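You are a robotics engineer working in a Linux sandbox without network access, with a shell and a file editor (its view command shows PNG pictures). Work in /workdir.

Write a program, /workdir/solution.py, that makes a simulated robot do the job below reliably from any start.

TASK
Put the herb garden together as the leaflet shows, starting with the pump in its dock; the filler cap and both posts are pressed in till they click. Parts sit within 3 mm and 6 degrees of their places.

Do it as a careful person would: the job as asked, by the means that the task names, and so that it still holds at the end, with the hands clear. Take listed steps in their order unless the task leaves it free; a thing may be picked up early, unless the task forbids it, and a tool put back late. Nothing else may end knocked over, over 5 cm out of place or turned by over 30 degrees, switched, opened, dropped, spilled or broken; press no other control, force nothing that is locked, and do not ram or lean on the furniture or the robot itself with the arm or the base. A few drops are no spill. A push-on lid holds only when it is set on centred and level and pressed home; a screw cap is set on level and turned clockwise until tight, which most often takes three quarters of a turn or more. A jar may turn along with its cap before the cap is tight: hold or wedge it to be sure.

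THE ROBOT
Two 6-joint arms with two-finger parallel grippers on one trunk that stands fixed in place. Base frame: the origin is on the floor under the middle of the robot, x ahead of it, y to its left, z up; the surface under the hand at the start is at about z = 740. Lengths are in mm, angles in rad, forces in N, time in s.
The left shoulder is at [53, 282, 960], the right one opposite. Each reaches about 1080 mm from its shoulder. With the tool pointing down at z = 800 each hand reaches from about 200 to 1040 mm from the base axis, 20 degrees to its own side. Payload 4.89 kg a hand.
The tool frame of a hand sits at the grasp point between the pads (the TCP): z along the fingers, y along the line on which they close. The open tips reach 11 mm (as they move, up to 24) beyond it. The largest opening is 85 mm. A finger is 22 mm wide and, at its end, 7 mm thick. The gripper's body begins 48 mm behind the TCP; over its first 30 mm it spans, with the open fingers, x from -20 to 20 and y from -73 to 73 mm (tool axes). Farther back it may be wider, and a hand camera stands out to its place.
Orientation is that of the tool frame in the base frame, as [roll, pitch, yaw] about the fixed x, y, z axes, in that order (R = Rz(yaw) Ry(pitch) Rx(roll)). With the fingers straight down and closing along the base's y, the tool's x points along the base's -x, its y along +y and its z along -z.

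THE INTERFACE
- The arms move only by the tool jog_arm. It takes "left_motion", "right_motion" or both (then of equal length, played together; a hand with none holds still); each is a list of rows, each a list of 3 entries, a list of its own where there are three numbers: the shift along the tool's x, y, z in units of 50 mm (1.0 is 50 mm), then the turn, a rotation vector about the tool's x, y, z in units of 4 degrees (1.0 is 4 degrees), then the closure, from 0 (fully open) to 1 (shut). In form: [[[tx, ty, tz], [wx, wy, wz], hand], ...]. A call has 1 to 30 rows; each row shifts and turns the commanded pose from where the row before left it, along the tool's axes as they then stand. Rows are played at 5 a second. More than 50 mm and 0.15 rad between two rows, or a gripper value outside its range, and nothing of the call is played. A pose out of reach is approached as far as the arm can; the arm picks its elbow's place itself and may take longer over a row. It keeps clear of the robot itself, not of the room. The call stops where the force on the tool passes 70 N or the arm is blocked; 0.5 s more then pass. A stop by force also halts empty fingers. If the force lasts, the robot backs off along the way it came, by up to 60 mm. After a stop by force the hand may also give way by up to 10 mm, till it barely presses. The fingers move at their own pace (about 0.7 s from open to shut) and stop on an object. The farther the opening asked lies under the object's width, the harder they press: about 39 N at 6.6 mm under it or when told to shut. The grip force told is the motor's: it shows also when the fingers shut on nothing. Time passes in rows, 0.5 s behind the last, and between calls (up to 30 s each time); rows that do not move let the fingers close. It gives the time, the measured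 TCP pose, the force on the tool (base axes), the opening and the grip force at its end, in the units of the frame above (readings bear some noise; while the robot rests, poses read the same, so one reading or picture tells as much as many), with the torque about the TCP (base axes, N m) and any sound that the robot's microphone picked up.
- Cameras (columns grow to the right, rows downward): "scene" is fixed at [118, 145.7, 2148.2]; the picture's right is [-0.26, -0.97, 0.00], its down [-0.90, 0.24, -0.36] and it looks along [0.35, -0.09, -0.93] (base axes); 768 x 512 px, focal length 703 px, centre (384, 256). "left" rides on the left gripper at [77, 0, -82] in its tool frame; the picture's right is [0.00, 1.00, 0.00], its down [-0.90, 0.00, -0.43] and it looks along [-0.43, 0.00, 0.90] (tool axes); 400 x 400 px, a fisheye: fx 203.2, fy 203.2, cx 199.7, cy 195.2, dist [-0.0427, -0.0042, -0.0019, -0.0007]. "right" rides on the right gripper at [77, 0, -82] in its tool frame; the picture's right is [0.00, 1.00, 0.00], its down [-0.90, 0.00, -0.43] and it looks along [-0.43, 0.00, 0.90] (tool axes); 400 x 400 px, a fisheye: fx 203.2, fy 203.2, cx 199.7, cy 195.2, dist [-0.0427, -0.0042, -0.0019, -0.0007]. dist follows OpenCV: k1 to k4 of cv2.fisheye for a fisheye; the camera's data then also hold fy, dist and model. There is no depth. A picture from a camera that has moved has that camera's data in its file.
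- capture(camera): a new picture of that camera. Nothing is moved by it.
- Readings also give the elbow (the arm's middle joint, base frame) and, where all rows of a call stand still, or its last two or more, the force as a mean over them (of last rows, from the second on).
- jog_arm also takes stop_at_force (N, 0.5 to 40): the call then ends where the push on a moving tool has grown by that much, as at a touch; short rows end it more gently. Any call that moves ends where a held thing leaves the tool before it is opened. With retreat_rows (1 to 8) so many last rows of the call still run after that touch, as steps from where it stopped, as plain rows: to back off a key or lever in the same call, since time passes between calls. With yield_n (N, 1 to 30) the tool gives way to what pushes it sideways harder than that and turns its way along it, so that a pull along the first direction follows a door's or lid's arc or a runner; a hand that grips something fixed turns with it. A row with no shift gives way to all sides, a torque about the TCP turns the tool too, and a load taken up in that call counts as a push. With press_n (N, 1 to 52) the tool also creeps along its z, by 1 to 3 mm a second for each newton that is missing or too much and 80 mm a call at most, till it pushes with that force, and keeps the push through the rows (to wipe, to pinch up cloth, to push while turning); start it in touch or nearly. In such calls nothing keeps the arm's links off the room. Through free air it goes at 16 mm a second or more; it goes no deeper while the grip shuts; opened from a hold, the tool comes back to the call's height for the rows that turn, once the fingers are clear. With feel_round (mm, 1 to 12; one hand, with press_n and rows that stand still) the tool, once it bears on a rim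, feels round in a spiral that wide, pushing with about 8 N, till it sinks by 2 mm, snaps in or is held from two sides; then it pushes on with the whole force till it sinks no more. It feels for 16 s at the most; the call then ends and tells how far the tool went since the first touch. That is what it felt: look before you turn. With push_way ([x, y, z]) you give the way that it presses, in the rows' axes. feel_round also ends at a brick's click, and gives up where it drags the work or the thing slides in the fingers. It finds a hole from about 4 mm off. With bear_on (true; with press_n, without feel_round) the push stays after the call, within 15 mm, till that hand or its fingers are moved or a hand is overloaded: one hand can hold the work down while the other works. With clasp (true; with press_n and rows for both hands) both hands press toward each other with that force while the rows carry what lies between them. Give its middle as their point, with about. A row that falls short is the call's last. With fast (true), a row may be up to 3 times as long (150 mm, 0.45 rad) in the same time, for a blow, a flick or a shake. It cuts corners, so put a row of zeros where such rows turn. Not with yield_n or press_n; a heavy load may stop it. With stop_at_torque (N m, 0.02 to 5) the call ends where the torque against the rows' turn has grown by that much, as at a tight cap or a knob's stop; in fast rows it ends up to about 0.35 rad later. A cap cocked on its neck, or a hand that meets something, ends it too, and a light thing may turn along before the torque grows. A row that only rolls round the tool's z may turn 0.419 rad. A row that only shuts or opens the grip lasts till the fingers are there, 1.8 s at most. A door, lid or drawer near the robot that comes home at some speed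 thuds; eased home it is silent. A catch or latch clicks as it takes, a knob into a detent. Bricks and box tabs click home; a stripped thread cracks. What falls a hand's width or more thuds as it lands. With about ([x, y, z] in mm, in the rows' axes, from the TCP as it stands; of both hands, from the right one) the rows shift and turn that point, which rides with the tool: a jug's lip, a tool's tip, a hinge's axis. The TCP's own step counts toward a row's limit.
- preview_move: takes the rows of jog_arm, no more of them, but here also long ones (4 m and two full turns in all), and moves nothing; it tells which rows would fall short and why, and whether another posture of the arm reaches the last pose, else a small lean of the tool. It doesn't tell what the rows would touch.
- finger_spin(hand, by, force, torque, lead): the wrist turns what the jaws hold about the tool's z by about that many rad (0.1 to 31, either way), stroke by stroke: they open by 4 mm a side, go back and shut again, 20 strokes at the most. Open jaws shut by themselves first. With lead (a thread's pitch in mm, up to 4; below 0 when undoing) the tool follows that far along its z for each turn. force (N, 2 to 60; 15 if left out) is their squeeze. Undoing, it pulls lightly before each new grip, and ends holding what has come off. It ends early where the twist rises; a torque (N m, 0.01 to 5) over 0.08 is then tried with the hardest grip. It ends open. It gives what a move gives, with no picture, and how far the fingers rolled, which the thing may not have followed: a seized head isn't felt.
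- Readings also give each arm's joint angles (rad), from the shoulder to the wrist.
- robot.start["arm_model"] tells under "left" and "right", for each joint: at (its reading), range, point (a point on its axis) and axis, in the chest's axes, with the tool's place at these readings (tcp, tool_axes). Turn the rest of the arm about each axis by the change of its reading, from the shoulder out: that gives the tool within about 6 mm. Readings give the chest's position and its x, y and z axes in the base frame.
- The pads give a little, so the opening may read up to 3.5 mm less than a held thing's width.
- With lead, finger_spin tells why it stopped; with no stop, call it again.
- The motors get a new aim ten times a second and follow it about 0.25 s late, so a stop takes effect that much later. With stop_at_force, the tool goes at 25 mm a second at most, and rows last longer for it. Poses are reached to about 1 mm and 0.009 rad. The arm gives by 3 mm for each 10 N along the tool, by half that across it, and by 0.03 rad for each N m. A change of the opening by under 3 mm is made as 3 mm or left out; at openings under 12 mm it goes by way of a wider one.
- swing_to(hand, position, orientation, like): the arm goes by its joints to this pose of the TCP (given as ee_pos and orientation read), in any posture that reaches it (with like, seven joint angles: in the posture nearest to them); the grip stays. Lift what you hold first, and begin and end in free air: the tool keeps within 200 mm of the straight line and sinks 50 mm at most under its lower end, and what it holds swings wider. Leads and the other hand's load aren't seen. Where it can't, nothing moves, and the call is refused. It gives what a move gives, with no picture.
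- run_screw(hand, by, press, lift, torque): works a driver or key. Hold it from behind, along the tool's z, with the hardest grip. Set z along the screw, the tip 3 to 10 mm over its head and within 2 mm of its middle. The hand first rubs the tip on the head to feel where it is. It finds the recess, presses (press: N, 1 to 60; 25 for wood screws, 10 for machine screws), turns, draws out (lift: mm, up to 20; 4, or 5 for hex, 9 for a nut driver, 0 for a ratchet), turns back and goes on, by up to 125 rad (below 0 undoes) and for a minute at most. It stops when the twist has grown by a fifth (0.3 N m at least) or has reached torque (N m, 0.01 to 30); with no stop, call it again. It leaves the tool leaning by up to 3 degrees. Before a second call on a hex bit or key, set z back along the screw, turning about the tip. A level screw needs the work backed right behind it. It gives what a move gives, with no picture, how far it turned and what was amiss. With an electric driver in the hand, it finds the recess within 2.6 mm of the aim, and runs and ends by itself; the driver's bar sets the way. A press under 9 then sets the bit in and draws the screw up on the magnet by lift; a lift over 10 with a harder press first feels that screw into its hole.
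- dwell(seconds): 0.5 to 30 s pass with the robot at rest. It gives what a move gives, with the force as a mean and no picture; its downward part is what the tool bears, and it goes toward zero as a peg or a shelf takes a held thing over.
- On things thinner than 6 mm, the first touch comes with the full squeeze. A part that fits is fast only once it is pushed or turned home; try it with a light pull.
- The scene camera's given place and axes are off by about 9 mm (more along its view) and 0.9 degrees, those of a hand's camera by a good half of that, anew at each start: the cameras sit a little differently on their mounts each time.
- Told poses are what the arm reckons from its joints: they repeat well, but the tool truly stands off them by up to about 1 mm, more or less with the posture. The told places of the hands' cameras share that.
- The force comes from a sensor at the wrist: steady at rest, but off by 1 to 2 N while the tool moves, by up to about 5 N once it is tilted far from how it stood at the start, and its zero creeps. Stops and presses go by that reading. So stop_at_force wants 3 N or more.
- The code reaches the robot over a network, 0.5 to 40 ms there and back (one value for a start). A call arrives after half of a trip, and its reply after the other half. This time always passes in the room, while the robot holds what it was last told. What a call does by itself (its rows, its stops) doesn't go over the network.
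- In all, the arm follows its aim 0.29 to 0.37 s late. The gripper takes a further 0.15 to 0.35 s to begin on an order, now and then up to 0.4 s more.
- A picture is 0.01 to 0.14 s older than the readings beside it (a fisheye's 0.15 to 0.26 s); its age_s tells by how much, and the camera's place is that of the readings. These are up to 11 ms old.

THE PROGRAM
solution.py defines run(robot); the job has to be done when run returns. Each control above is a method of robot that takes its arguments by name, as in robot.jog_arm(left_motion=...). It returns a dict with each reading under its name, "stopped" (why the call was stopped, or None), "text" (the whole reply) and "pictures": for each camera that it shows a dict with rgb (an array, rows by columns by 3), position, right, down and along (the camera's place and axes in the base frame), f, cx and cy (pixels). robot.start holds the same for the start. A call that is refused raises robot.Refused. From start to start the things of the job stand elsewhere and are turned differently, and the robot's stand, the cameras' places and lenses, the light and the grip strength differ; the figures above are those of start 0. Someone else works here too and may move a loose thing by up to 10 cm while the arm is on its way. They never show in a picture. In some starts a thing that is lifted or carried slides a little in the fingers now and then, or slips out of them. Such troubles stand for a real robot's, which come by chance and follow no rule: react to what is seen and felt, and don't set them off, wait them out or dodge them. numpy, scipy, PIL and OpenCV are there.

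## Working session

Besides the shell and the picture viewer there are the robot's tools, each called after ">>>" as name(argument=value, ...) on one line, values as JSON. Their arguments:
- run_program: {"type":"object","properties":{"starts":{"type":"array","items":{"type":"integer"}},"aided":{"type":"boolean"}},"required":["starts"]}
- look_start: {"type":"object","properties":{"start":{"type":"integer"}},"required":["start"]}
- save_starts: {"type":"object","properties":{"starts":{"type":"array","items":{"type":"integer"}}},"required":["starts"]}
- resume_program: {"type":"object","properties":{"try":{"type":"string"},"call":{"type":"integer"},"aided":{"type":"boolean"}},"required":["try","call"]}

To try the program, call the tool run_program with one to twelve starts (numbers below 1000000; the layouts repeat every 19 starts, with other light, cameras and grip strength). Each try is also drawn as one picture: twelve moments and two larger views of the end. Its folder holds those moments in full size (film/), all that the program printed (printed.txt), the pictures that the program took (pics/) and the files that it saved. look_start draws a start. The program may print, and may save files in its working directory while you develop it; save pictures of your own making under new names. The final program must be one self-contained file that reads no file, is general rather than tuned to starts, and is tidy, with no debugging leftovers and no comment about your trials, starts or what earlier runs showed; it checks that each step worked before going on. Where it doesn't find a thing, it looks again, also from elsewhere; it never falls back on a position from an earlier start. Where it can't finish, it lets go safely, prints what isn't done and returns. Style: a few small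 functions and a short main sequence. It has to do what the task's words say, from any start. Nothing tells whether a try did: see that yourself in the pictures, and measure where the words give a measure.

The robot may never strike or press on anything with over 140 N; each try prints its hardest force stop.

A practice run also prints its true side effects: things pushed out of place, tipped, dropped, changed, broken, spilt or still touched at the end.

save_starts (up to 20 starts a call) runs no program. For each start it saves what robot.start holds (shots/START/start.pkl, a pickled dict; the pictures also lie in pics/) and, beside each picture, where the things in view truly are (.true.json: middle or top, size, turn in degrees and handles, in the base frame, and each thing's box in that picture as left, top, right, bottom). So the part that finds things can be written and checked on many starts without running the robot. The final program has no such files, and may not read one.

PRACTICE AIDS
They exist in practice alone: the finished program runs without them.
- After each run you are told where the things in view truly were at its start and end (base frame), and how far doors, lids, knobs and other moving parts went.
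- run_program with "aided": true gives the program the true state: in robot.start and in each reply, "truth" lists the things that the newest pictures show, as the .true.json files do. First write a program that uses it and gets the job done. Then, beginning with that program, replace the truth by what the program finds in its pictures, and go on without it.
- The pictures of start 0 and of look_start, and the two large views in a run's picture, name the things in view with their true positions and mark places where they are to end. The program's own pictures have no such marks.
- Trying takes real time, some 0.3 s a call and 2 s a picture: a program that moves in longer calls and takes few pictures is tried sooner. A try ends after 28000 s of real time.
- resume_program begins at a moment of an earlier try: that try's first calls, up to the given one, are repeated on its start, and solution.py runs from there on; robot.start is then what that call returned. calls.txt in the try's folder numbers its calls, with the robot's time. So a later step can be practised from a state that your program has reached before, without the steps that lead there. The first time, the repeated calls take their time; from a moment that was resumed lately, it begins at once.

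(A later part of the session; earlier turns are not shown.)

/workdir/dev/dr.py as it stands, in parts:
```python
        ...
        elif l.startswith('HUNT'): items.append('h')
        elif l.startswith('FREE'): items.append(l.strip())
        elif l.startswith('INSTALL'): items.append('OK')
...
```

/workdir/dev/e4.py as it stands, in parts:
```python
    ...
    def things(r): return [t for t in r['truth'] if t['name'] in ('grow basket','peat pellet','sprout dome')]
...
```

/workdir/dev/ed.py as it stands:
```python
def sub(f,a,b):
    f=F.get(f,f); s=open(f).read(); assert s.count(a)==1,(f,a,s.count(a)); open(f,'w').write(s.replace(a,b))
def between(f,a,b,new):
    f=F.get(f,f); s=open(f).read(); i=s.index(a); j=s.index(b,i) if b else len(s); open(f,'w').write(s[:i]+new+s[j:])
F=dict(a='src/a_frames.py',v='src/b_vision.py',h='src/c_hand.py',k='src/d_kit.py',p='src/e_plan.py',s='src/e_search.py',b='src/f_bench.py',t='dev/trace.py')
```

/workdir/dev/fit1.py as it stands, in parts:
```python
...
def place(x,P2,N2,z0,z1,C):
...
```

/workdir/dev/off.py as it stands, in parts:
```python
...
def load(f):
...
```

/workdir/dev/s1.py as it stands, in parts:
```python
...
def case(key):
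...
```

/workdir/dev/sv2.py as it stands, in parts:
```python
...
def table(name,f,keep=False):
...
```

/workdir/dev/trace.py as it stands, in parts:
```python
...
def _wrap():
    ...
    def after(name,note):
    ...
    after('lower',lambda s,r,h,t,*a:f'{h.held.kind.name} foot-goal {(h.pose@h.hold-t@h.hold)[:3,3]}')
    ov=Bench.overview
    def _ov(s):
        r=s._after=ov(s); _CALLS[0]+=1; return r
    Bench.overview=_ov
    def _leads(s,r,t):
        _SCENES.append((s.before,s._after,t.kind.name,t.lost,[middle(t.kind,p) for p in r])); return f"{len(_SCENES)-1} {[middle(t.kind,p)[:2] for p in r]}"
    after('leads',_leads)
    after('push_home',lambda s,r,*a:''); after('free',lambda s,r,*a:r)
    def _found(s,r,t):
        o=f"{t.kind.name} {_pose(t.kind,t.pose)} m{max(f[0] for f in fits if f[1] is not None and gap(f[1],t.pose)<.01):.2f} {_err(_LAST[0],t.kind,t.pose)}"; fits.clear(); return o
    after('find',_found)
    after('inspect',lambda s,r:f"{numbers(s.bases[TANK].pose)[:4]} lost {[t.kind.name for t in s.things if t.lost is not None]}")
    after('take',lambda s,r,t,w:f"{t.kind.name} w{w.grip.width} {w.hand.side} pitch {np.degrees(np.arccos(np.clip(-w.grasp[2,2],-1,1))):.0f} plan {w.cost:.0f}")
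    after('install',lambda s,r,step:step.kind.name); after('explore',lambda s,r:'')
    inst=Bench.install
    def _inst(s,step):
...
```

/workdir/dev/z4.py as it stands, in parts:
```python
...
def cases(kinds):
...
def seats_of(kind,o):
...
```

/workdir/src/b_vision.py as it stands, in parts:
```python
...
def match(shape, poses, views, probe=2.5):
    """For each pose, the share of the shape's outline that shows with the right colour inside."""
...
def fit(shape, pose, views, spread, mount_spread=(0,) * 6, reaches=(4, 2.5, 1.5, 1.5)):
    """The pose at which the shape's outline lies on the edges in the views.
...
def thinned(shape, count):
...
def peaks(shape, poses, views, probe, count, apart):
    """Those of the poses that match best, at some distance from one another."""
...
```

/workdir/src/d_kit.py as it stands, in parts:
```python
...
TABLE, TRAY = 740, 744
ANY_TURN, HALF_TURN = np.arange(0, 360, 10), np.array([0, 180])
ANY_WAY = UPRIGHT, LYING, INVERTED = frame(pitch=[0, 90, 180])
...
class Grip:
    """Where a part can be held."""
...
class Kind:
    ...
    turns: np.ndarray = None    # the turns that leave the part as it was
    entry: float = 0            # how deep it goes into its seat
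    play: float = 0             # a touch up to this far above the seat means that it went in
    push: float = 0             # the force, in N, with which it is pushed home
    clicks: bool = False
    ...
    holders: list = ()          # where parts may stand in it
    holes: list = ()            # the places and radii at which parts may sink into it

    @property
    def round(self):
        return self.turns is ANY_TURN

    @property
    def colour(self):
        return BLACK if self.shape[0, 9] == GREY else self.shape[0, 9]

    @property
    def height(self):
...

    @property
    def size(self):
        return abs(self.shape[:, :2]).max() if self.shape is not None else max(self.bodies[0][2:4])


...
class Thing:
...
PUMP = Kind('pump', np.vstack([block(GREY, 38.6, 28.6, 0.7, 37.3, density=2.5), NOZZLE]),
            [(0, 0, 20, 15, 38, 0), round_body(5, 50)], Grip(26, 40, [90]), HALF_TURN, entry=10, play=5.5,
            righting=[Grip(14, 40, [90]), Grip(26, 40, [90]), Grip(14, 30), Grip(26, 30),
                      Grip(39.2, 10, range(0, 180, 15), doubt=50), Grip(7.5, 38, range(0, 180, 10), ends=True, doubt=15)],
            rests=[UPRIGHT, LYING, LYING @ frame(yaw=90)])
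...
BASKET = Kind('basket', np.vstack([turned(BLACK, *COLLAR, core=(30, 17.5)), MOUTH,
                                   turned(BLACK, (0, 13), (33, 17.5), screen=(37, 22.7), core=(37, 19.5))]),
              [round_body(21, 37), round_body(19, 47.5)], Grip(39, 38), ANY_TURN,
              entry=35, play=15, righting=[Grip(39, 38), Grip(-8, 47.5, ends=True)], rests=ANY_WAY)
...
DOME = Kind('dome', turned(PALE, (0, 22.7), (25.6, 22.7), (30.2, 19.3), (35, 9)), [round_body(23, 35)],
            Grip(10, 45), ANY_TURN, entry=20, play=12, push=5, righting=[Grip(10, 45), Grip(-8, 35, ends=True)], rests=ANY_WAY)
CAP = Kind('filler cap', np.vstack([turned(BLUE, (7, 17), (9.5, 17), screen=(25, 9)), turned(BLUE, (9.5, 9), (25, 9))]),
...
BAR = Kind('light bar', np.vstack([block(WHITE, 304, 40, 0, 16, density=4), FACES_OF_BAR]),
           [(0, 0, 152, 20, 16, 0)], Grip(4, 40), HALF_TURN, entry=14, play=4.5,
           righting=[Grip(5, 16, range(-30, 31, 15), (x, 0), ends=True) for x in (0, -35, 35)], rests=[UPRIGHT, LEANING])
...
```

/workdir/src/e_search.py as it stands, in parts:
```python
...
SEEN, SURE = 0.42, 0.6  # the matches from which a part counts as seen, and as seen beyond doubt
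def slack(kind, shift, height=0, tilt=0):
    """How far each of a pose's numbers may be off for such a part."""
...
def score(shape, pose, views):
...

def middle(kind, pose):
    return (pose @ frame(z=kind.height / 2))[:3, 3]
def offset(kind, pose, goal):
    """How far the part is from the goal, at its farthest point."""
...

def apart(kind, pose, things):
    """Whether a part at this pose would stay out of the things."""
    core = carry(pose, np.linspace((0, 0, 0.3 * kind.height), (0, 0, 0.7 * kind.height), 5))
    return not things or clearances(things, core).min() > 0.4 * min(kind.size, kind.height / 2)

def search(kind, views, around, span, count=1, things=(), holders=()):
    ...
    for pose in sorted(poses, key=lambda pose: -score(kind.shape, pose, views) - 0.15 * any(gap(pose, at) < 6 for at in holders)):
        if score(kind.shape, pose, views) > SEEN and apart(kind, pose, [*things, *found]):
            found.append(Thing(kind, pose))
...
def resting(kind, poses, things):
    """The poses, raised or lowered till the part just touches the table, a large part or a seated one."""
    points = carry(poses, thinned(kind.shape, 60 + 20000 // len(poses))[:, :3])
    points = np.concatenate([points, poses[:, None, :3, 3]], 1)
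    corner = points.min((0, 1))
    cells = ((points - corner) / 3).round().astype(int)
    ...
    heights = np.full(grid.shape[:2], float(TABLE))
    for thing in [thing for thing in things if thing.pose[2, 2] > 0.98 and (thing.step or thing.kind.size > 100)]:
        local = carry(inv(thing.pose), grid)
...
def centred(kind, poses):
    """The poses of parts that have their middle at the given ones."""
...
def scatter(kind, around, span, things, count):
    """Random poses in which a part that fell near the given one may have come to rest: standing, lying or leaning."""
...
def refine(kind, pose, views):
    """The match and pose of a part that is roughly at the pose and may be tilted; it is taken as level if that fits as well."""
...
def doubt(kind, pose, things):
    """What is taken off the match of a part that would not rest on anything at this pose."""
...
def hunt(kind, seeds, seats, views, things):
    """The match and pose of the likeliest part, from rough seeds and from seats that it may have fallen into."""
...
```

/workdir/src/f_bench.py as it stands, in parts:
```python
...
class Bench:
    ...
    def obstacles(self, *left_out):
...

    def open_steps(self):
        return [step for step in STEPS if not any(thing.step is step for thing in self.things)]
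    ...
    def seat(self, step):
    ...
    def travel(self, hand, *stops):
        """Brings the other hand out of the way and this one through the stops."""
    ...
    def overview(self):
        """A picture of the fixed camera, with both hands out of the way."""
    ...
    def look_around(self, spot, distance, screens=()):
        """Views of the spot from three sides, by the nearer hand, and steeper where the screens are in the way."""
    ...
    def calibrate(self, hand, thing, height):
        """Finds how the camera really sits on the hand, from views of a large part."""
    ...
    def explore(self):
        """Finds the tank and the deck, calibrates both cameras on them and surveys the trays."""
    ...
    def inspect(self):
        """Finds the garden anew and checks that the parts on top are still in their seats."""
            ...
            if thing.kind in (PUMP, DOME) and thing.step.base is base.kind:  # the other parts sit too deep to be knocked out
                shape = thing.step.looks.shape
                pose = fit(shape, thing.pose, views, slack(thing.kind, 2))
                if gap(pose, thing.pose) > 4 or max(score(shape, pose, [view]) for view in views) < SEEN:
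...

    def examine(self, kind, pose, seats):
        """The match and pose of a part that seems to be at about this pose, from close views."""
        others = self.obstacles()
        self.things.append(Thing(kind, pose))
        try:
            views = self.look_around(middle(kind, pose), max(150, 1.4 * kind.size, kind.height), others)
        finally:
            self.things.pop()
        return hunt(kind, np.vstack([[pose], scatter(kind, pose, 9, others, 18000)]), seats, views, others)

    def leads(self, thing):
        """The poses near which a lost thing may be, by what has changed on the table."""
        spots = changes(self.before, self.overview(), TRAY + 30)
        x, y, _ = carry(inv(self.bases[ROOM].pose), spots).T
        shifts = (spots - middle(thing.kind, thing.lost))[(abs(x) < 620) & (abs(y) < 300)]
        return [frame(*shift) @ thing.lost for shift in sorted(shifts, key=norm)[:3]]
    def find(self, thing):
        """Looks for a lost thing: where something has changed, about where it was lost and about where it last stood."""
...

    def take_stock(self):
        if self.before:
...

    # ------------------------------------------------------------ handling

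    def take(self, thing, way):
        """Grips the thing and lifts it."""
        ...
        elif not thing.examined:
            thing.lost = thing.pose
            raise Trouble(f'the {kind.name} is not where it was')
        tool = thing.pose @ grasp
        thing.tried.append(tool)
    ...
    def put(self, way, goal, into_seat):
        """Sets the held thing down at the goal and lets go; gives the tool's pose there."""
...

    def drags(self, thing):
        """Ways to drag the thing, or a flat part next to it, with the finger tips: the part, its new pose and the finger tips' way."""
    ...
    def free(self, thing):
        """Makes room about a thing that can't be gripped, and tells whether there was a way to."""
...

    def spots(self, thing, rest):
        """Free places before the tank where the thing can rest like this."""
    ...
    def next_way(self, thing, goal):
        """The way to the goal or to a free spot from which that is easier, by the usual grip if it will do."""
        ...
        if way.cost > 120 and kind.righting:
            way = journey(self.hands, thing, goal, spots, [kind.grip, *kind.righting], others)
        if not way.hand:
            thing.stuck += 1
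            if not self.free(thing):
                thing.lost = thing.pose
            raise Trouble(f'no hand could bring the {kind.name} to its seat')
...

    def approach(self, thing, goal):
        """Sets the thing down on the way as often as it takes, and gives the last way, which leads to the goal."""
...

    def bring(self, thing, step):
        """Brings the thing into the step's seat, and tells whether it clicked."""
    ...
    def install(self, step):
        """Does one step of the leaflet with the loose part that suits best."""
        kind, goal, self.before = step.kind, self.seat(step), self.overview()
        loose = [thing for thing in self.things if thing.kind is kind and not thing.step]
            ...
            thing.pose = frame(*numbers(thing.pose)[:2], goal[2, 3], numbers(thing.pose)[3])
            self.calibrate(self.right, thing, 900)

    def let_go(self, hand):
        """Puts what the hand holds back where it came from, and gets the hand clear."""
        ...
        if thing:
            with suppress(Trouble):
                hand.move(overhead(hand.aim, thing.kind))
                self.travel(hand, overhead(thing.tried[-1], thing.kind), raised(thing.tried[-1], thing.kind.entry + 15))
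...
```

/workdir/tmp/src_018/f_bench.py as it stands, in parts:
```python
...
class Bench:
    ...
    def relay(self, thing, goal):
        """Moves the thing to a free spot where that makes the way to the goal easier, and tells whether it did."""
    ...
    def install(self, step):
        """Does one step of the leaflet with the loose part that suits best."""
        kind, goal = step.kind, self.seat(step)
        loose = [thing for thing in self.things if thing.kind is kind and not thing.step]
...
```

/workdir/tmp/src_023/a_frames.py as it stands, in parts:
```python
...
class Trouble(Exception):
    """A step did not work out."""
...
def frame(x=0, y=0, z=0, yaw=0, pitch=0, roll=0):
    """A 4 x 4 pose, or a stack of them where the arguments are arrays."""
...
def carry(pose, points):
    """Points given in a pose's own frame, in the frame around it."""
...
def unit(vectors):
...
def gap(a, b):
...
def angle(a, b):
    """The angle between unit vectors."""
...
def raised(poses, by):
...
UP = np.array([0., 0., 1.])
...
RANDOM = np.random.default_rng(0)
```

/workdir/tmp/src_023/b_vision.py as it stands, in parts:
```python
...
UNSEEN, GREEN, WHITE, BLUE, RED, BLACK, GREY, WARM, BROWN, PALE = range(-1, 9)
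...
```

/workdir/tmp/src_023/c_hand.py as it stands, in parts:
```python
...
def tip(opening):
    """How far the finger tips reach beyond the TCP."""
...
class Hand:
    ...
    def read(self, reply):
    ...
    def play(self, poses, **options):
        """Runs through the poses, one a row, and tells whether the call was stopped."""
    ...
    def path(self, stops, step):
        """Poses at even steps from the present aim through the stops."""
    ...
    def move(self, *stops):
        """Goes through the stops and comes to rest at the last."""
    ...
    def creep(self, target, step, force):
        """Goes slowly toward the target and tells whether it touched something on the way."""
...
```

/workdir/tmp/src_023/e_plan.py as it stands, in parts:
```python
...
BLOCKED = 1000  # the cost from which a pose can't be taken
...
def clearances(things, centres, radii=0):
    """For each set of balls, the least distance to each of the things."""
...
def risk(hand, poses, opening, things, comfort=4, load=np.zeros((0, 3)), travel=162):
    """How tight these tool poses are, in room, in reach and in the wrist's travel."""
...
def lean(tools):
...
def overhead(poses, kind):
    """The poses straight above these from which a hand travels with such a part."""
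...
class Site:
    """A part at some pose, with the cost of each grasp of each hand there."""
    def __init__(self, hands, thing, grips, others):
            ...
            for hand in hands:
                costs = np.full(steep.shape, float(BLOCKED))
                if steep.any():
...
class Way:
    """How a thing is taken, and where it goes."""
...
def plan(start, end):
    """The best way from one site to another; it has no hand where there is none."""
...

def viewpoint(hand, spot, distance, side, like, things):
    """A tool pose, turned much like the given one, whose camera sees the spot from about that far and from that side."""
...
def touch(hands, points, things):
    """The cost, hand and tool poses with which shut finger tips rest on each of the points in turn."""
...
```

```bash
cd /workdir; export OMP_NUM_THREADS=1; python - <<'E'
exec(open('dev/ed.py').read())
sub('k'," if self.shape is not None else max(self.bodies[0][2:4])","")
sub('s',"(thing.step or thing.kind.size > 100)","(thing.step or not thing.kind.round)")
E
cat > /tmp/q.py <<'E'
import sys; sys.argv=['x','none']; __name__='z'
exec(open('/workdir/dev/z4.py').read())
for d,i,kind,near,o,vs,wide,t in cases('bask'):
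    if f'{d}:{i}' not in ('023_start407:105','023_start407:123','023_start409:153','023_start409:170'): continue
    P=centred(kind,frame(*t['centre'],np.arange(0,360,10),t['tilt'])); p=P[match(kind.shape,P,vs).argmax()]
    print(d,i,'near',middle(kind,near)-t['centre'],'true score',score(kind.shape,p,vs),'probe5',match(kind.shape,p[None],vs,5),'doubt',doubt(kind,p,o),apart(kind,p,o),'refined',refine(kind,p,vs)[0], 'rest',resting(kind,p[None],o)[0,2,3]-p[2,3])
    S=scatter(kind,near,9,o,18000); dist=np.maximum(norm(S[:,:3,3]-p[:3,3],axis=1),norm((S@frame(z=47))[:,:3,3]-(p@frame(z=47))[:3,3],axis=1))
    j=np.argsort(dist)[:5]; print('  nearest seeds',dist[j],match(kind.shape,S[j],vs,5))
    for q in peaks(kind.shape,S,vs,5,8,12): print('   peak',f'{offset(kind,q,p):.0f}',middle(kind,q)-t['centre'],f'{angle(q[:3,2],UP):.0f}',match(kind.shape,q[None],vs,5))
E
python -W ignore /tmp/q.py
```

```text
023_start407 105 near [ 5.26 -4.06 13.35] true score 0.819354802060603 probe5 [0.87] doubt 0.03411545648984657 True refined 0.8268749242071001 rest 6.246093747409191
  nearest seeds [6.08 7.58 8.25 8.37 8.39] [0.78 0.64 0.73 0.68 0.76]
   peak 10 [-0.15 -1.56  5.53] 116 [0.8]
   peak 9 [0.85 0.51 1.24] 90 [0.78]
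   peak 50 [  9.88  -4.99 -10.3 ] 15 [0.53]
   peak 39 [ 6.68 -2.63  8.17] 180 [0.55]
   peak 18 [2.39 1.19 5.33] 133 [0.62]
   peak 26 [ 4.12 -3.53  7.58] 147 [0.52]
   peak 30 [ 1.61 -2.56 -1.98] 37 [0.49]
   peak 62 [ 10.75  -1.29 -21.25] 0 [0.42]
023_start407 123 near [2.33 4.28 3.73] true score 0.6998656258703821 probe5 [0.81] doubt 0.0 True refined 0.7452398814986827 rest 5.089735854079663
  nearest seeds [6.55 6.61 6.75 7.25 7.39] [0.5  0.54 0.77 0.49 0.71]
   peak 8 [0.31 1.73 1.12] 90 [0.78]
   peak 14 [1.66 1.36 3.36] 121 [0.69]
   peak 30 [ 4.75  3.98 11.39] 145 [0.59]
   peak 29 [ 3.5  -1.44  7.69] 157 [0.57]
   peak 60 [ 10.55  -4.58 -18.5 ] 6 [0.46]
   peak 37 [ 6.6  -0.59  4.6 ] 180 [0.47]
   peak 13 [ 0.92 -2.07  3.72] 124 [0.53]
   peak 10 [-0.44 -3.76 -0.6 ] 90 [0.48]
023_start409 153 near [-13.     3.08   5.29] true score 0.775821583506155 probe5 [0.69] doubt 0.0 False refined 0.7962157081859045 rest 1.1375990005686845
  nearest seeds [5.67 5.81 6.67 7.97 8.31] [0.56 0.61 0.72 0.55 0.62]
   peak 10 [ 0.93 -0.62  4.12] 90 [0.8]
   peak 35 [-5.1   0.65  9.71] 137 [0.75]
   peak 32 [-1.4   5.77  8.73] 131 [0.75]
   peak 26 [ 1.54 -2.32  8.27] 115 [0.74]
   peak 55 [-14.89   1.2    7.64] 172 [0.7]
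   peak 12 [-1.69  1.8   4.37] 58 [0.75]
   peak 50 [-2.35 -1.96  0.59] 90 [0.7]
   peak 23 [-2.66  5.2   5.56] 103 [0.64]
023_start409 170 near [-0.8   1.53 -0.61] true score 0.5906338087325265 probe5 [0.62] doubt 0.0 False refined 0.6389784618446253 rest 1.1375990005686845
  nearest seeds [3.93 4.2  4.38 4.51 5.38] [0.66 0.61 0.54 0.61 0.61]
   peak 10 [ 1.34 -0.35  4.12] 90 [0.81]
   peak 27 [ 1.41 -2.04  8.37] 121 [0.76]
   peak 52 [-1.6   0.59  7.59] 111 [0.72]
   peak 48 [-10.61  -0.35   5.65] 180 [0.68]
   peak 37 [-2.55  1.4  10.12] 145 [0.75]
   peak 47 [0.73 3.5  4.12] 90 [0.71]
   peak 7 [ 0.98  2.55 -0.38] 67 [0.66]
   peak 25 [1.7  5.23 8.18] 116 [0.71]
```

```bash
cd /workdir; export OMP_NUM_THREADS=1; cat > /tmp/q.py <<'E'
import sys; sys.argv=['x','none']; __name__='z'
exec(open('/workdir/dev/z4.py').read())
r0=refine
for d,i,kind,near,o,vs,wide,t in cases('bask'):
    if f'{d}:{i}' not in ('023_start407:105','023_start407:123'): continue
    print([(x.kind.name,middle(x.kind,x.pose).round()) for x in o if x.kind.colour==BLACK] if 0 else [(x.kind.name,middle(x.kind,x.pose).round()) for x in o if x.kind in (BASKET,PUMP)])
    def refine(k,p,v):
        r=r0(k,p,v); print(f'  {r[0]:.2f}',middle(k,r[1])-t['centre'],f'{angle(r[1][:3,2],UP):.0f}',apart(k,r[1],o),f'{doubt(k,r[1],o):.2f}') if r[0]>.35 else 0; return r
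    print(hunt(kind,np.vstack([[near],scatter(kind,near,9,o,18000)]),seats_of(kind,o),vs,o)[0])
E
python -W ignore /tmp/q.py
```

```text
[('pump', array([ 856., -140.,  772.])), ('basket', array([ 850., -252.,  768.])), ('basket', array([ 929., -252.,  768.])), ('basket', array([ 780., -220.,  768.]))]
  0.84 [ 0.78 -0.09 -0.39] 110 False 0.04
  0.53 [ 1.84  0.81 -5.91] 77 False 0.16
  0.37 [ 8.65 -2.14 -4.54] 180 False 0.16
  0.52 [ 2.27  1.28 -5.23] 48 False 0.16
  0.83 [ 0.76 -0.1  -0.33] 110 False 0.03
  0.42 [ 2.43  0.87 -5.57] 53 False 0.16
  0.46 [ 1.7  -0.6  -5.74] 36 False 0.16
  0.85 [ 0.77 -0.08 -0.47] 110 False 0.03
  0.81 [ 0.74 -0.14 -0.32] 109 False 0.02
  0.85 [ 0.77 -0.1  -0.46] 110 False 0.03
  0.83 [ 0.77 -0.1  -0.36] 110 False 0.04
  0.49 [ 1.89  1.04 -4.33] 49 False 0.16
  0.82 [ 0.76 -0.1  -0.33] 110 False 0.03
  0.82 [ 0.77 -0.14 -0.36] 110 False 0.02
  0.52 [ 2.19  1.22 -5.13] 48 False 0.16
  0.84 [ 0.77 -0.12 -0.33] 110 False 0.04
  0.50 [ 2.23  1.22 -5.02] 49 False 0.16
  0.42 [ 2.64 -1.74 -4.87] 28 False 0.16
  0.83 [ 0.77 -0.13 -0.39] 110 False 0.02
  0.45 [ 1.64  1.26 -5.76] 43 False 0.16
  0.45 [   2.71 -111.25  -30.27] 31 False 0.16
0.3464945470664505
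[('pump', array([ 856., -140.,  772.])), ('basket', array([ 850., -252.,  768.])), ('basket', array([ 929., -252.,  768.])), ('basket', array([869.,  71., 801.]))]
  0.77 [ 0.86 -0.47 -1.63] 109 False 0.02
  0.76 [ 0.84 -0.52 -1.75] 110 False 0.05
  0.76 [ 0.86 -0.49 -1.61] 109 False 0.01
  0.77 [ 0.85 -0.5  -1.63] 109 False 0.03
  0.40 [5.21 2.11 5.34] 150 True 0.03
  0.51 [ 2.49 -2.36 -7.61] 35 False 0.16
  0.76 [ 0.85 -0.52 -1.7 ] 110 False 0.03
  0.38 [5.23 2.05 7.86] 152 True 0.00
  0.54 [ 2.5  -2.42 -7.96] 35 False 0.16
  0.75 [ 0.84 -0.51 -1.7 ] 110 False 0.04
  0.50 [ 2.6  -1.91 -8.23] 31 False 0.16
  0.51 [ 2.34 -2.41 -7.79] 32 False 0.16
  0.52 [ 2.44 -2.37 -7.6 ] 35 False 0.16
  0.77 [ 0.86 -0.5  -1.75] 110 False 0.03
  0.50 [ 2.57 -1.96 -8.17] 31 False 0.16
  0.77 [ 0.87 -0.48 -1.63] 109 False 0.02
  0.42 [4.75 2.21 6.89] 152 True 0.00
  0.76 [ 0.85 -0.5  -1.63] 109 False 0.02
  0.77 [ 0.86 -0.48 -1.65] 109 False 0.02
  0.74 [ 0.81 -0.54 -1.79] 110 False 0.06
  0.38 [2.5  2.82 8.28] 141 True 0.00
  0.40 [4.24 1.96 5.79] 150 True 0.02
  0.54 [ 2.66 -2.24 -8.89] 30 False 0.16
  0.76 [ 0.85 -0.5  -1.68] 110 False 0.02
  0.41 [4.84 2.14 5.89] 152 True 0.01
  0.48 [ 2.76 -0.09 -5.75] 33 False 0.07
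0.41721636471029583
```

```bash
cd /workdir; export OMP_NUM_THREADS=1; python - <<'E'
exec(open('dev/ed.py').read())
sub('s','''def apart(kind, pose, things):
    """Whether a part at this pose would stay out of the things."""''','''def apart(kind, pose, things, share=0.15):
    """Whether a part at this pose would stay out of the things, with that share of its thickness."""''')
sub('s',"> 0.4 * min(kind.size","> share * min(kind.size")
sub('s',"apart(kind, pose, [*things, *found])","apart(kind, pose, [*things, *found], 0.4)")
sub('k','''    @property
    def points(self):
        """Points on what shows of it."""
        return carry(self.pose, (self.step.looks if self.step else self.kind).shape[:, :3])
''','''    @property
    def shape(self):
        """What shows of it."""
        return (self.step.looks if self.step else self.kind).shape

    @property
    def points(self):
        return carry(self.pose, self.shape[:, :3])
''')
sub('s','''def middle(kind, pose):''','''def verify(thing, views):
    """Takes the thing for lost unless it shows at its place."""
    pose = fit(thing.shape, thing.pose, views, slack(thing.kind, 2))
    if gap(pose, thing.pose) > 4 or max(score(thing.shape, pose, [view]) for view in views) < SEEN:
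        thing.step, thing.lost = None, thing.pose


def middle(kind, pose):''')
between('b',"                shape = thing.step.looks.shape\n","\n    def examine","                verify(thing, views)\n")
between('b',"    def examine","    def leads",'''    def examine(self, kind, pose, seats):
        """The match and pose of a part that seems to be at about this pose, from close views, which also check its neighbours."""
        others = self.obstacles()
        self.things.append(Thing(kind, pose))
        try:
            views = self.look_around(middle(kind, pose), max(150, 1.4 * kind.size, kind.height), others)
        finally:
            self.things.pop()
        for other in self.neighbours(Thing(kind, pose), 30):
            if other.kind.size < 100 and not other.examined:
                verify(other, views)
        others = self.obstacles()
        return hunt(kind, np.vstack([[pose], scatter(kind, pose, 9, others, 18000)]), seats, views, others)

''')
sub('b','''    def open_steps(self):''','''    def neighbours(self, thing, within):
        """The loose parts that come that near to the thing."""
        loose = [other for other in self.obstacles(thing) if other.kind.grip and not other.step]
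        return [other for other in loose if clearances([other], thing.points) < within]

    def open_steps(self):''')
between('b',"    def take_stock","    # ------------------------------------------------------------ handling",'''    def find_all(self):
        while lost := [thing for thing in self.things if thing.lost is not None]:
            self.find(lost[0])

    def take_stock(self):
        if self.before:
            self.inspect()
        else:
            self.explore()
        self.find_all()
        self.fresh = True

''')
sub('b',"""                thing.lost = thing.pose
                self.find(thing)
""","""                thing.lost = thing.pose
                self.find_all()
""")
sub('b',"kind, goal, self.before = step.kind, self.seat(step), self.overview()","kind, goal = step.kind, self.seat(step)")
sub('b',"""            self.calibrate(self.right, thing, 900)
""","""            self.calibrate(self.right, thing, 900)
        self.before = self.overview()
""")
E
python -c "
exec(open('dev/off.py').read()); print('ok')"; timeout 250 python -W ignore dev/y2.py 023_start416:5 023_start416:6 023_start416:8 023_start409:13 023_start409:14 023_start409:15 023_start414:5 023_start414:6
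```

```text
ok
```

View /tmp/a.png

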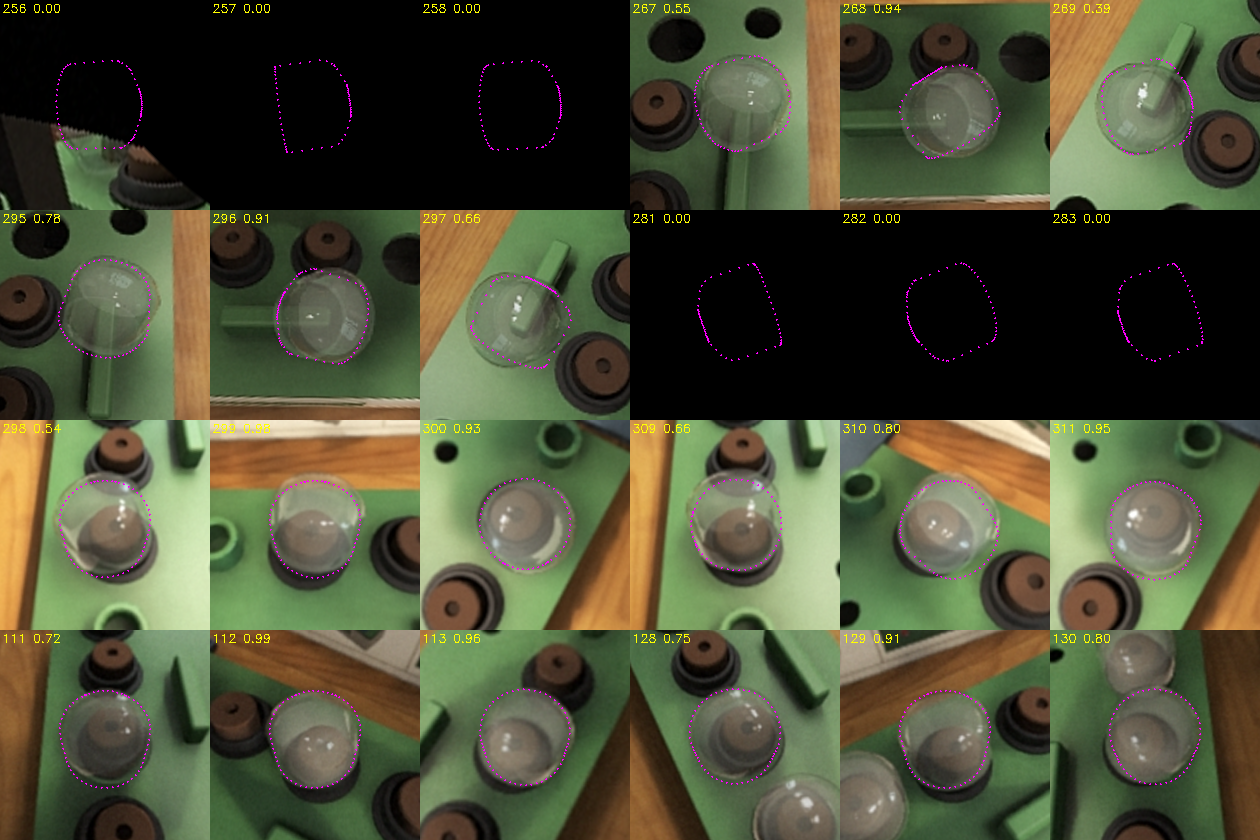

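```bash
cd /workdir; export OMP_NUM_THREADS=1; python - <<'E'
exec(open('dev/ed.py').read())
sub('k',"""    holes: list = ()            # the places and radii at which parts may sink into it
""","""    holes: list = ()            # the places and radii at which parts may sink into it
    hollow: float = 0           # how far things may reach into it from below
""")
sub('k',"""            Grip(10, 45), ANY_TURN, entry=20, play=12, push=5, righting=[Grip(10, 45), Grip(-8, 35, ends=True)], rests=ANY_WAY)""",
"""            Grip(10, 45), ANY_TURN, entry=20, play=12, push=5, hollow=26,
            righting=[Grip(10, 45), Grip(-8, 35, ends=True)], rests=ANY_WAY)""")
sub('s',"core = carry(pose, np.linspace((0, 0, 0.3 * kind.height), (0, 0, 0.7 * kind.height), 5))","core = carry(pose, UP * np.linspace([0.3 * kind.height], [0.7 * kind.height], 5).clip(kind.hollow))")
sub('s',"""    points = carry(poses, thinned(kind.shape, 60 + 20000 // len(poses))[:, :3])
    points = np.concatenate([points, poses[:, None, :3, 3]], 1)
""","""    points = carry(poses, np.vstack([thinned(kind.shape, 60 + 20000 // len(poses))[:, :3], kind.hollow * UP]))
""")
sub('p',"costs = np.full(steep.shape, float(BLOCKED))","costs = np.full(steep.shape, 100. * BLOCKED)")
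sub('p','''def viewpoint(''','''def tightness(hands, thing, others):
    """The cost of the easiest grasp of any kind."""
    return Site(hands, thing, thing.kind.grips, others).least


def nudges(thing, others):
    """Ways to shift the thing with the finger tips, from on top or from behind: its new pose, their way, and their doubt."""
    kind, centre = thing.kind, middle(thing.kind, thing.pose)
    points = carry(raised(thing.pose, 4), kind.shape[:, :3])
    heading = np.degrees(np.arctan2(*thing.pose[1::-1, 2 if thing.fallen else 0]))
    for turn in range(0, 360, 45):
        way = frame(yaw=heading + turn)[:3, 0]
        behind = centre - 4 * UP - way * np.arange(0, 200, 2)[:, None]
        behind = behind[np.argmax(clearances([thing], behind[:, None])[:, 0] > 14)]
        top = centre + UP * (points[:, 2].max() - 4 - centre[2]) * 0.8
        for length in (30, 60, 100, 150):
            room = clearances(others, points + np.linspace(0, way * length, 8)[:, None])
            if (room >= room[0].clip(None, 1) - 1 - length / 30).all():
                pose = frame(*way * length) @ thing.pose
                yield pose, np.linspace(top, top + way * length, 3), length / 5 + 100 * kind.round
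                yield pose, np.linspace(behind, behind + way * (length + 7), 3), length / 5 + 30 * (turn % 90 > 0)


def viewpoint(''')
sub('k','''    @property
    def colour(self):''','''    @property
    def grips(self):
        return [self.grip, *self.righting]

    @property
    def colour(self):''')
between('b',"    def drags","    def spots",'''    def set_aside(self, thing):
        """Takes away the small part that is most in the way of gripping the thing, and tells whether there was one."""
        least, best = 0.9 * tightness(self.hands, thing, self.obstacles(thing)), None
        for other in self.neighbours(thing, 50):
            cost = tightness(self.hands, thing, self.obstacles(thing, other))
            if cost < least and other.kind.size < 100:
                spots = [spot for rest in other.kind.rests[:2] for spot in self.spots(other, rest)]
                start, *ends = (Site(self.hands, Thing(other.kind, pose), other.kind.grips, self.obstacles(other))
                                for pose in [other.pose, *spots[:6]])
                way = min([Way(), *(plan(start, end) for end in ends)], key=lambda way: way.cost + 50 * (way.grip is not other.kind.grip))
                if way.hand:
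                    least, best = cost, (other, way)
        if best:
            self.relay(*best)
        return bool(best)

    def nudge(self, thing):
        """Shifts the thing, or the light bar next to it, to where there is more room, and tells whether there was a way to."""
        least, best = max(BLOCKED, 0.8 * tightness(self.hands, thing, self.obstacles(thing))), None
        for part in [thing] + [other for other in self.neighbours(thing, 25) if other.kind is BAR]:
            others = self.obstacles(part, thing)
            for pose, points, doubt in nudges(part, self.obstacles(part)):
                cost, hand, tools = touch(self.hands, points, others)
                if cost < BLOCKED:
                    moved = Thing(part.kind, pose)
                    cost += tightness(self.hands, *((moved, others) if part is thing else (thing, others + [moved])))
                    cost += doubt + RANDOM.uniform(0, 40 * (thing.stuck - 1))
                    if cost < least:
                        least, best = cost, (part, pose, hand, tools)
        if best:
            part, pose, hand, (start, _, end) = best
            hand.opening = 0
            self.travel(hand, raised(start, 60), raised(start, 25))
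            thing.lost, part.lost = thing.pose, pose
            if hand.creep(start, 1.5, 4):
                hand.play(hand.path([end @ inv(start) @ hand.aim], 6), press_n=4, push_way=list(-hand.aim[2, :3]))
            else:
                hand.creep(end, 4, 5)
            hand.move(raised(hand.aim, 60))
        return bool(best)

''')
sub('b',"spots, [kind.grip, *kind.righting], others)","spots, kind.grips, others)")
sub('b',"            if not self.free(thing):\n","            if not (self.set_aside(thing) or self.nudge(thing)):\n")
between('b',"    def approach","    def bring",'''    def relay(self, thing, way):
        """Takes the thing to a spot on the table."""
        self.take(thing, way)
        self.put(way, way.goal, False)
        if way.grip is not thing.kind.grip:
            thing.lost = thing.pose
            self.find_all()

    def approach(self, thing, goal):
        """Sets the thing down on the way as often as it takes, and gives the last way, which leads to the goal."""
        for _ in range(5):
            way = self.next_way(thing, goal)
            if way.goal is goal:
                return way
            self.relay(thing, way)
        raise Trouble(f'the {thing.kind.name} could not be turned the right way')

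''')
between('b',"    def let_go","            with suppress(Trouble):\n                hand.creep",'''    def refuge(self, hand):
        """The tool pose that has the held thing back at its place or, if it did not stand well there, on a free spot."""
        thing, tools = hand.held, hand.held.tried[-1:]
        if thing.pose[2, 2] < 0.99 or thing.pose[2, 3] > TRAY + 20:
            for spot in self.spots(thing, thing.kind.rests[0]):
                tools.extend(spot @ frame(yaw=thing.kind.turns) @ inv(hand.hold))
        costs = risk(hand, np.array(tools), hand.width + 10, self.obstacles(thing))
        return tools[np.argmin([200, *costs[1:]])]

    def let_go(self, hand):
        """Sets down what the hand holds, and gets the hand clear."""
        thing = hand.held
        if thing:
            tool = self.refuge(hand)
            with suppress(Trouble):
                hand.move(overhead(hand.aim, thing.kind))
                self.travel(hand, overhead(tool, thing.kind), raised(tool, thing.kind.entry + 15))
''')
sub('t',"after('free',lambda s,r,*a:r)","after('nudge',lambda s,r,*a:r); after('set_aside',lambda s,r,*a:r)")
sub('dev/dr.py',"l.startswith('FREE')","l.startswith(('FREE','NUDGE','SET_ASIDE'))")
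E
cat > /tmp/q.py <<'E'
exec(open('/workdir/dev/s1.py').read())
class Done(Exception): pass
for key in sys.argv[1:]:
    b,t,step=case(key); k=t.kind; o=b.obstacles(t); t0=time.time(); print('==',key,S[key]['line'][:60],'tight',round(tightness(b.hands,t,o)))
    b.relay=lambda x,w:print('  aside',x.kind.name,x.pose[:3,3],w.hand.side,w.grip is x.kind.grip,round(w.cost),w.goal[:3,3],w.goal[2,2])
    def tr(hand,*s):
        f=sys._getframe(1).f_locals; print('  nudge',f['part'].kind.name,hand.side,'shift',(f['pose']-f['part'].pose)[:3,3],'start rel',(f['start']@frame(z=tip(0)))[:3,3]-middle(f['part'].kind,f['part'].pose),'lean',round(lean(f['start'])),'cost',round(f['least'])); raise Done
    b.travel=tr; t.stuck=1
    try: print('  ',b.set_aside(t) or b.nudge(t))
    except Done: pass
    print('  time',round(time.time()-t0))
E
timeout 550 python -W ignore /tmp/q.py 023_405:2 023_405:12 023_407:16 023_407:10 023_409:8 023_416:14
```

```text
== 023_405:2 FIND pellet [980.8  70.  752. ] tilt 82 m0.66 true-est [ 1.2 tight 4220
   False
  time 3
== 023_405:12 FIND float stick [932.4 156.4 750.8] tilt 86 m0.82 true-est  tight 1873
  nudge float stick left shift [-84.4   53.64   0.  ] start rel [ 1.42 -5.31 18.79] lean 60 cost 180
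  time 8
== 023_407:16 FIND float stick [851.4 164.1 751.1] tilt 85 m0.82 true-est  tight 1588
  nudge float stick left shift [149.44 -12.99   0.  ] start rel [-53.78  -2.67   3.78] lean 45 cost 117
  time 12
== 023_407:10 FIND basket [ 894.4 -273.7  761.7] tilt 76 m0.69 true-est [0 tight 1619
  aside pellet [ 885.22 -310.45  744.  ] right True 15 [695.9  -82.27 740.  ] 1.0000000000000002
   True
  time 1
== 023_409:8 FIND pellet [ 819.  -448.7  769.3] tilt 180 m0.96 true-est [ tight 1135
  aside dome [ 788.19 -435.39  744.  ] right True 28 [695.48 -81.65 740.  ] 1.0
   True
  time 1
== 023_416:14 FIND post [897.9 124.1 751.4] tilt 95 m0.93 - tight 1123
  nudge post left shift [-7.37 29.08  0.  ] start rel [ 34.35 -92.24  -1.15] lean 15 cost 68
  time 14
```

```bash
cd /workdir; export OMP_NUM_THREADS=1; python - <<'E'
exec(open('dev/ed.py').read())
between('p',"def nudges(","def viewpoint(",'''def nudges(thing, others):
    """Ways to shift the thing with the finger tips, from on top or from behind: its new pose, their way, and their doubt."""
    def beyond(way, by):
        ray = middle(thing.kind, thing.pose) + way * np.arange(200)[:, None]
        return ray[np.argmax(clearances([thing], ray[:, None])[:, 0] > 0)] + by * way

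    points = carry(raised(thing.pose, 4), thing.shape[:, :3])
    guides = [other.pose[:3, 0] for other in others if other.kind.name in ('tank', 'tray') and clearances([other], points) < 20]
    axes = unit(np.array([thing.pose[:3, 2 if thing.fallen else 0] + (1e-3, 0, 0), *guides]) * (1, 1, 0))
    for way in carry(frame(yaw=range(0, 360, 90)), axes).reshape(-1, 3):
        top, behind = beyond(UP, -6), beyond(-way, 14) - 4 * UP
        for length in (30, 60, 100, 150):
            room = clearances(others, points + np.linspace(0, way * length, 12)[:, None])
            if (room >= room[0].clip(None, 1) - 1).all():
                pose, askew = frame(*way * length) @ thing.pose, abs(np.sin(np.radians(2 * angle(way, axes[0]))))
                yield pose, np.linspace(top, top + way * length, 3), length / 5 + 100 * thing.kind.round
                yield pose, np.linspace(behind, behind + way * (length + 7), 3), length / 5 + 40 * askew


''')
E
timeout 550 python -W ignore /tmp/q.py 023_405:12 023_407:16  023_416:14 023_414:14 023_416:18 2>&1 | tail -20; python - <<'E'
import pickle
S=pickle.load(open('/workdir/dev/stuck.pkl','rb')); print(len(S))
E
```

```text
== 023_405:12 FIND float stick [932.4 156.4 750.8] tilt 86 m0.82 true-est  tight 1873
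  nudge float stick left shift [-149.66  -10.05    0.  ] start rel [58.62 -1.01  5.53] lean 60 cost 140
  time 10
== 023_407:16 FIND float stick [851.4 164.1 751.1] tilt 85 m0.82 true-est  tight 1588
  nudge float stick left shift [-150.     -0.73    0.  ] start rel [55.   -7.51  3.78] lean 45 cost 114
  time 16
== 023_416:14 FIND post [897.9 124.1 751.4] tilt 95 m0.93 - tight 1123
  nudge post left shift [  37.01 -145.36    0.  ] start rel [-13.92  97.72  -1.15] lean 15 cost 93
  time 10
== 023_414:14 FIND post [918.1  33.7 748.1] tilt 89 m0.96 - tight 46
  nudge post left shift [ -2.22 -29.92   0.  ] start rel [14.78 90.22 -1.15] lean 15 cost 88
  time 10
Traceback (most recent call last):
  File "/tmp/q.py", line 4, in <module>
    b,t,step=case(key); k=t.kind; o=b.obstacles(t); t0=time.time(); print('==',key,S[key]['line'][:60],'tight',round(tightness(b.hands,t,o)))
             ~~~~^^^^^
  File "<string>", line 4, in case
KeyError: '023_416:18'
417
```

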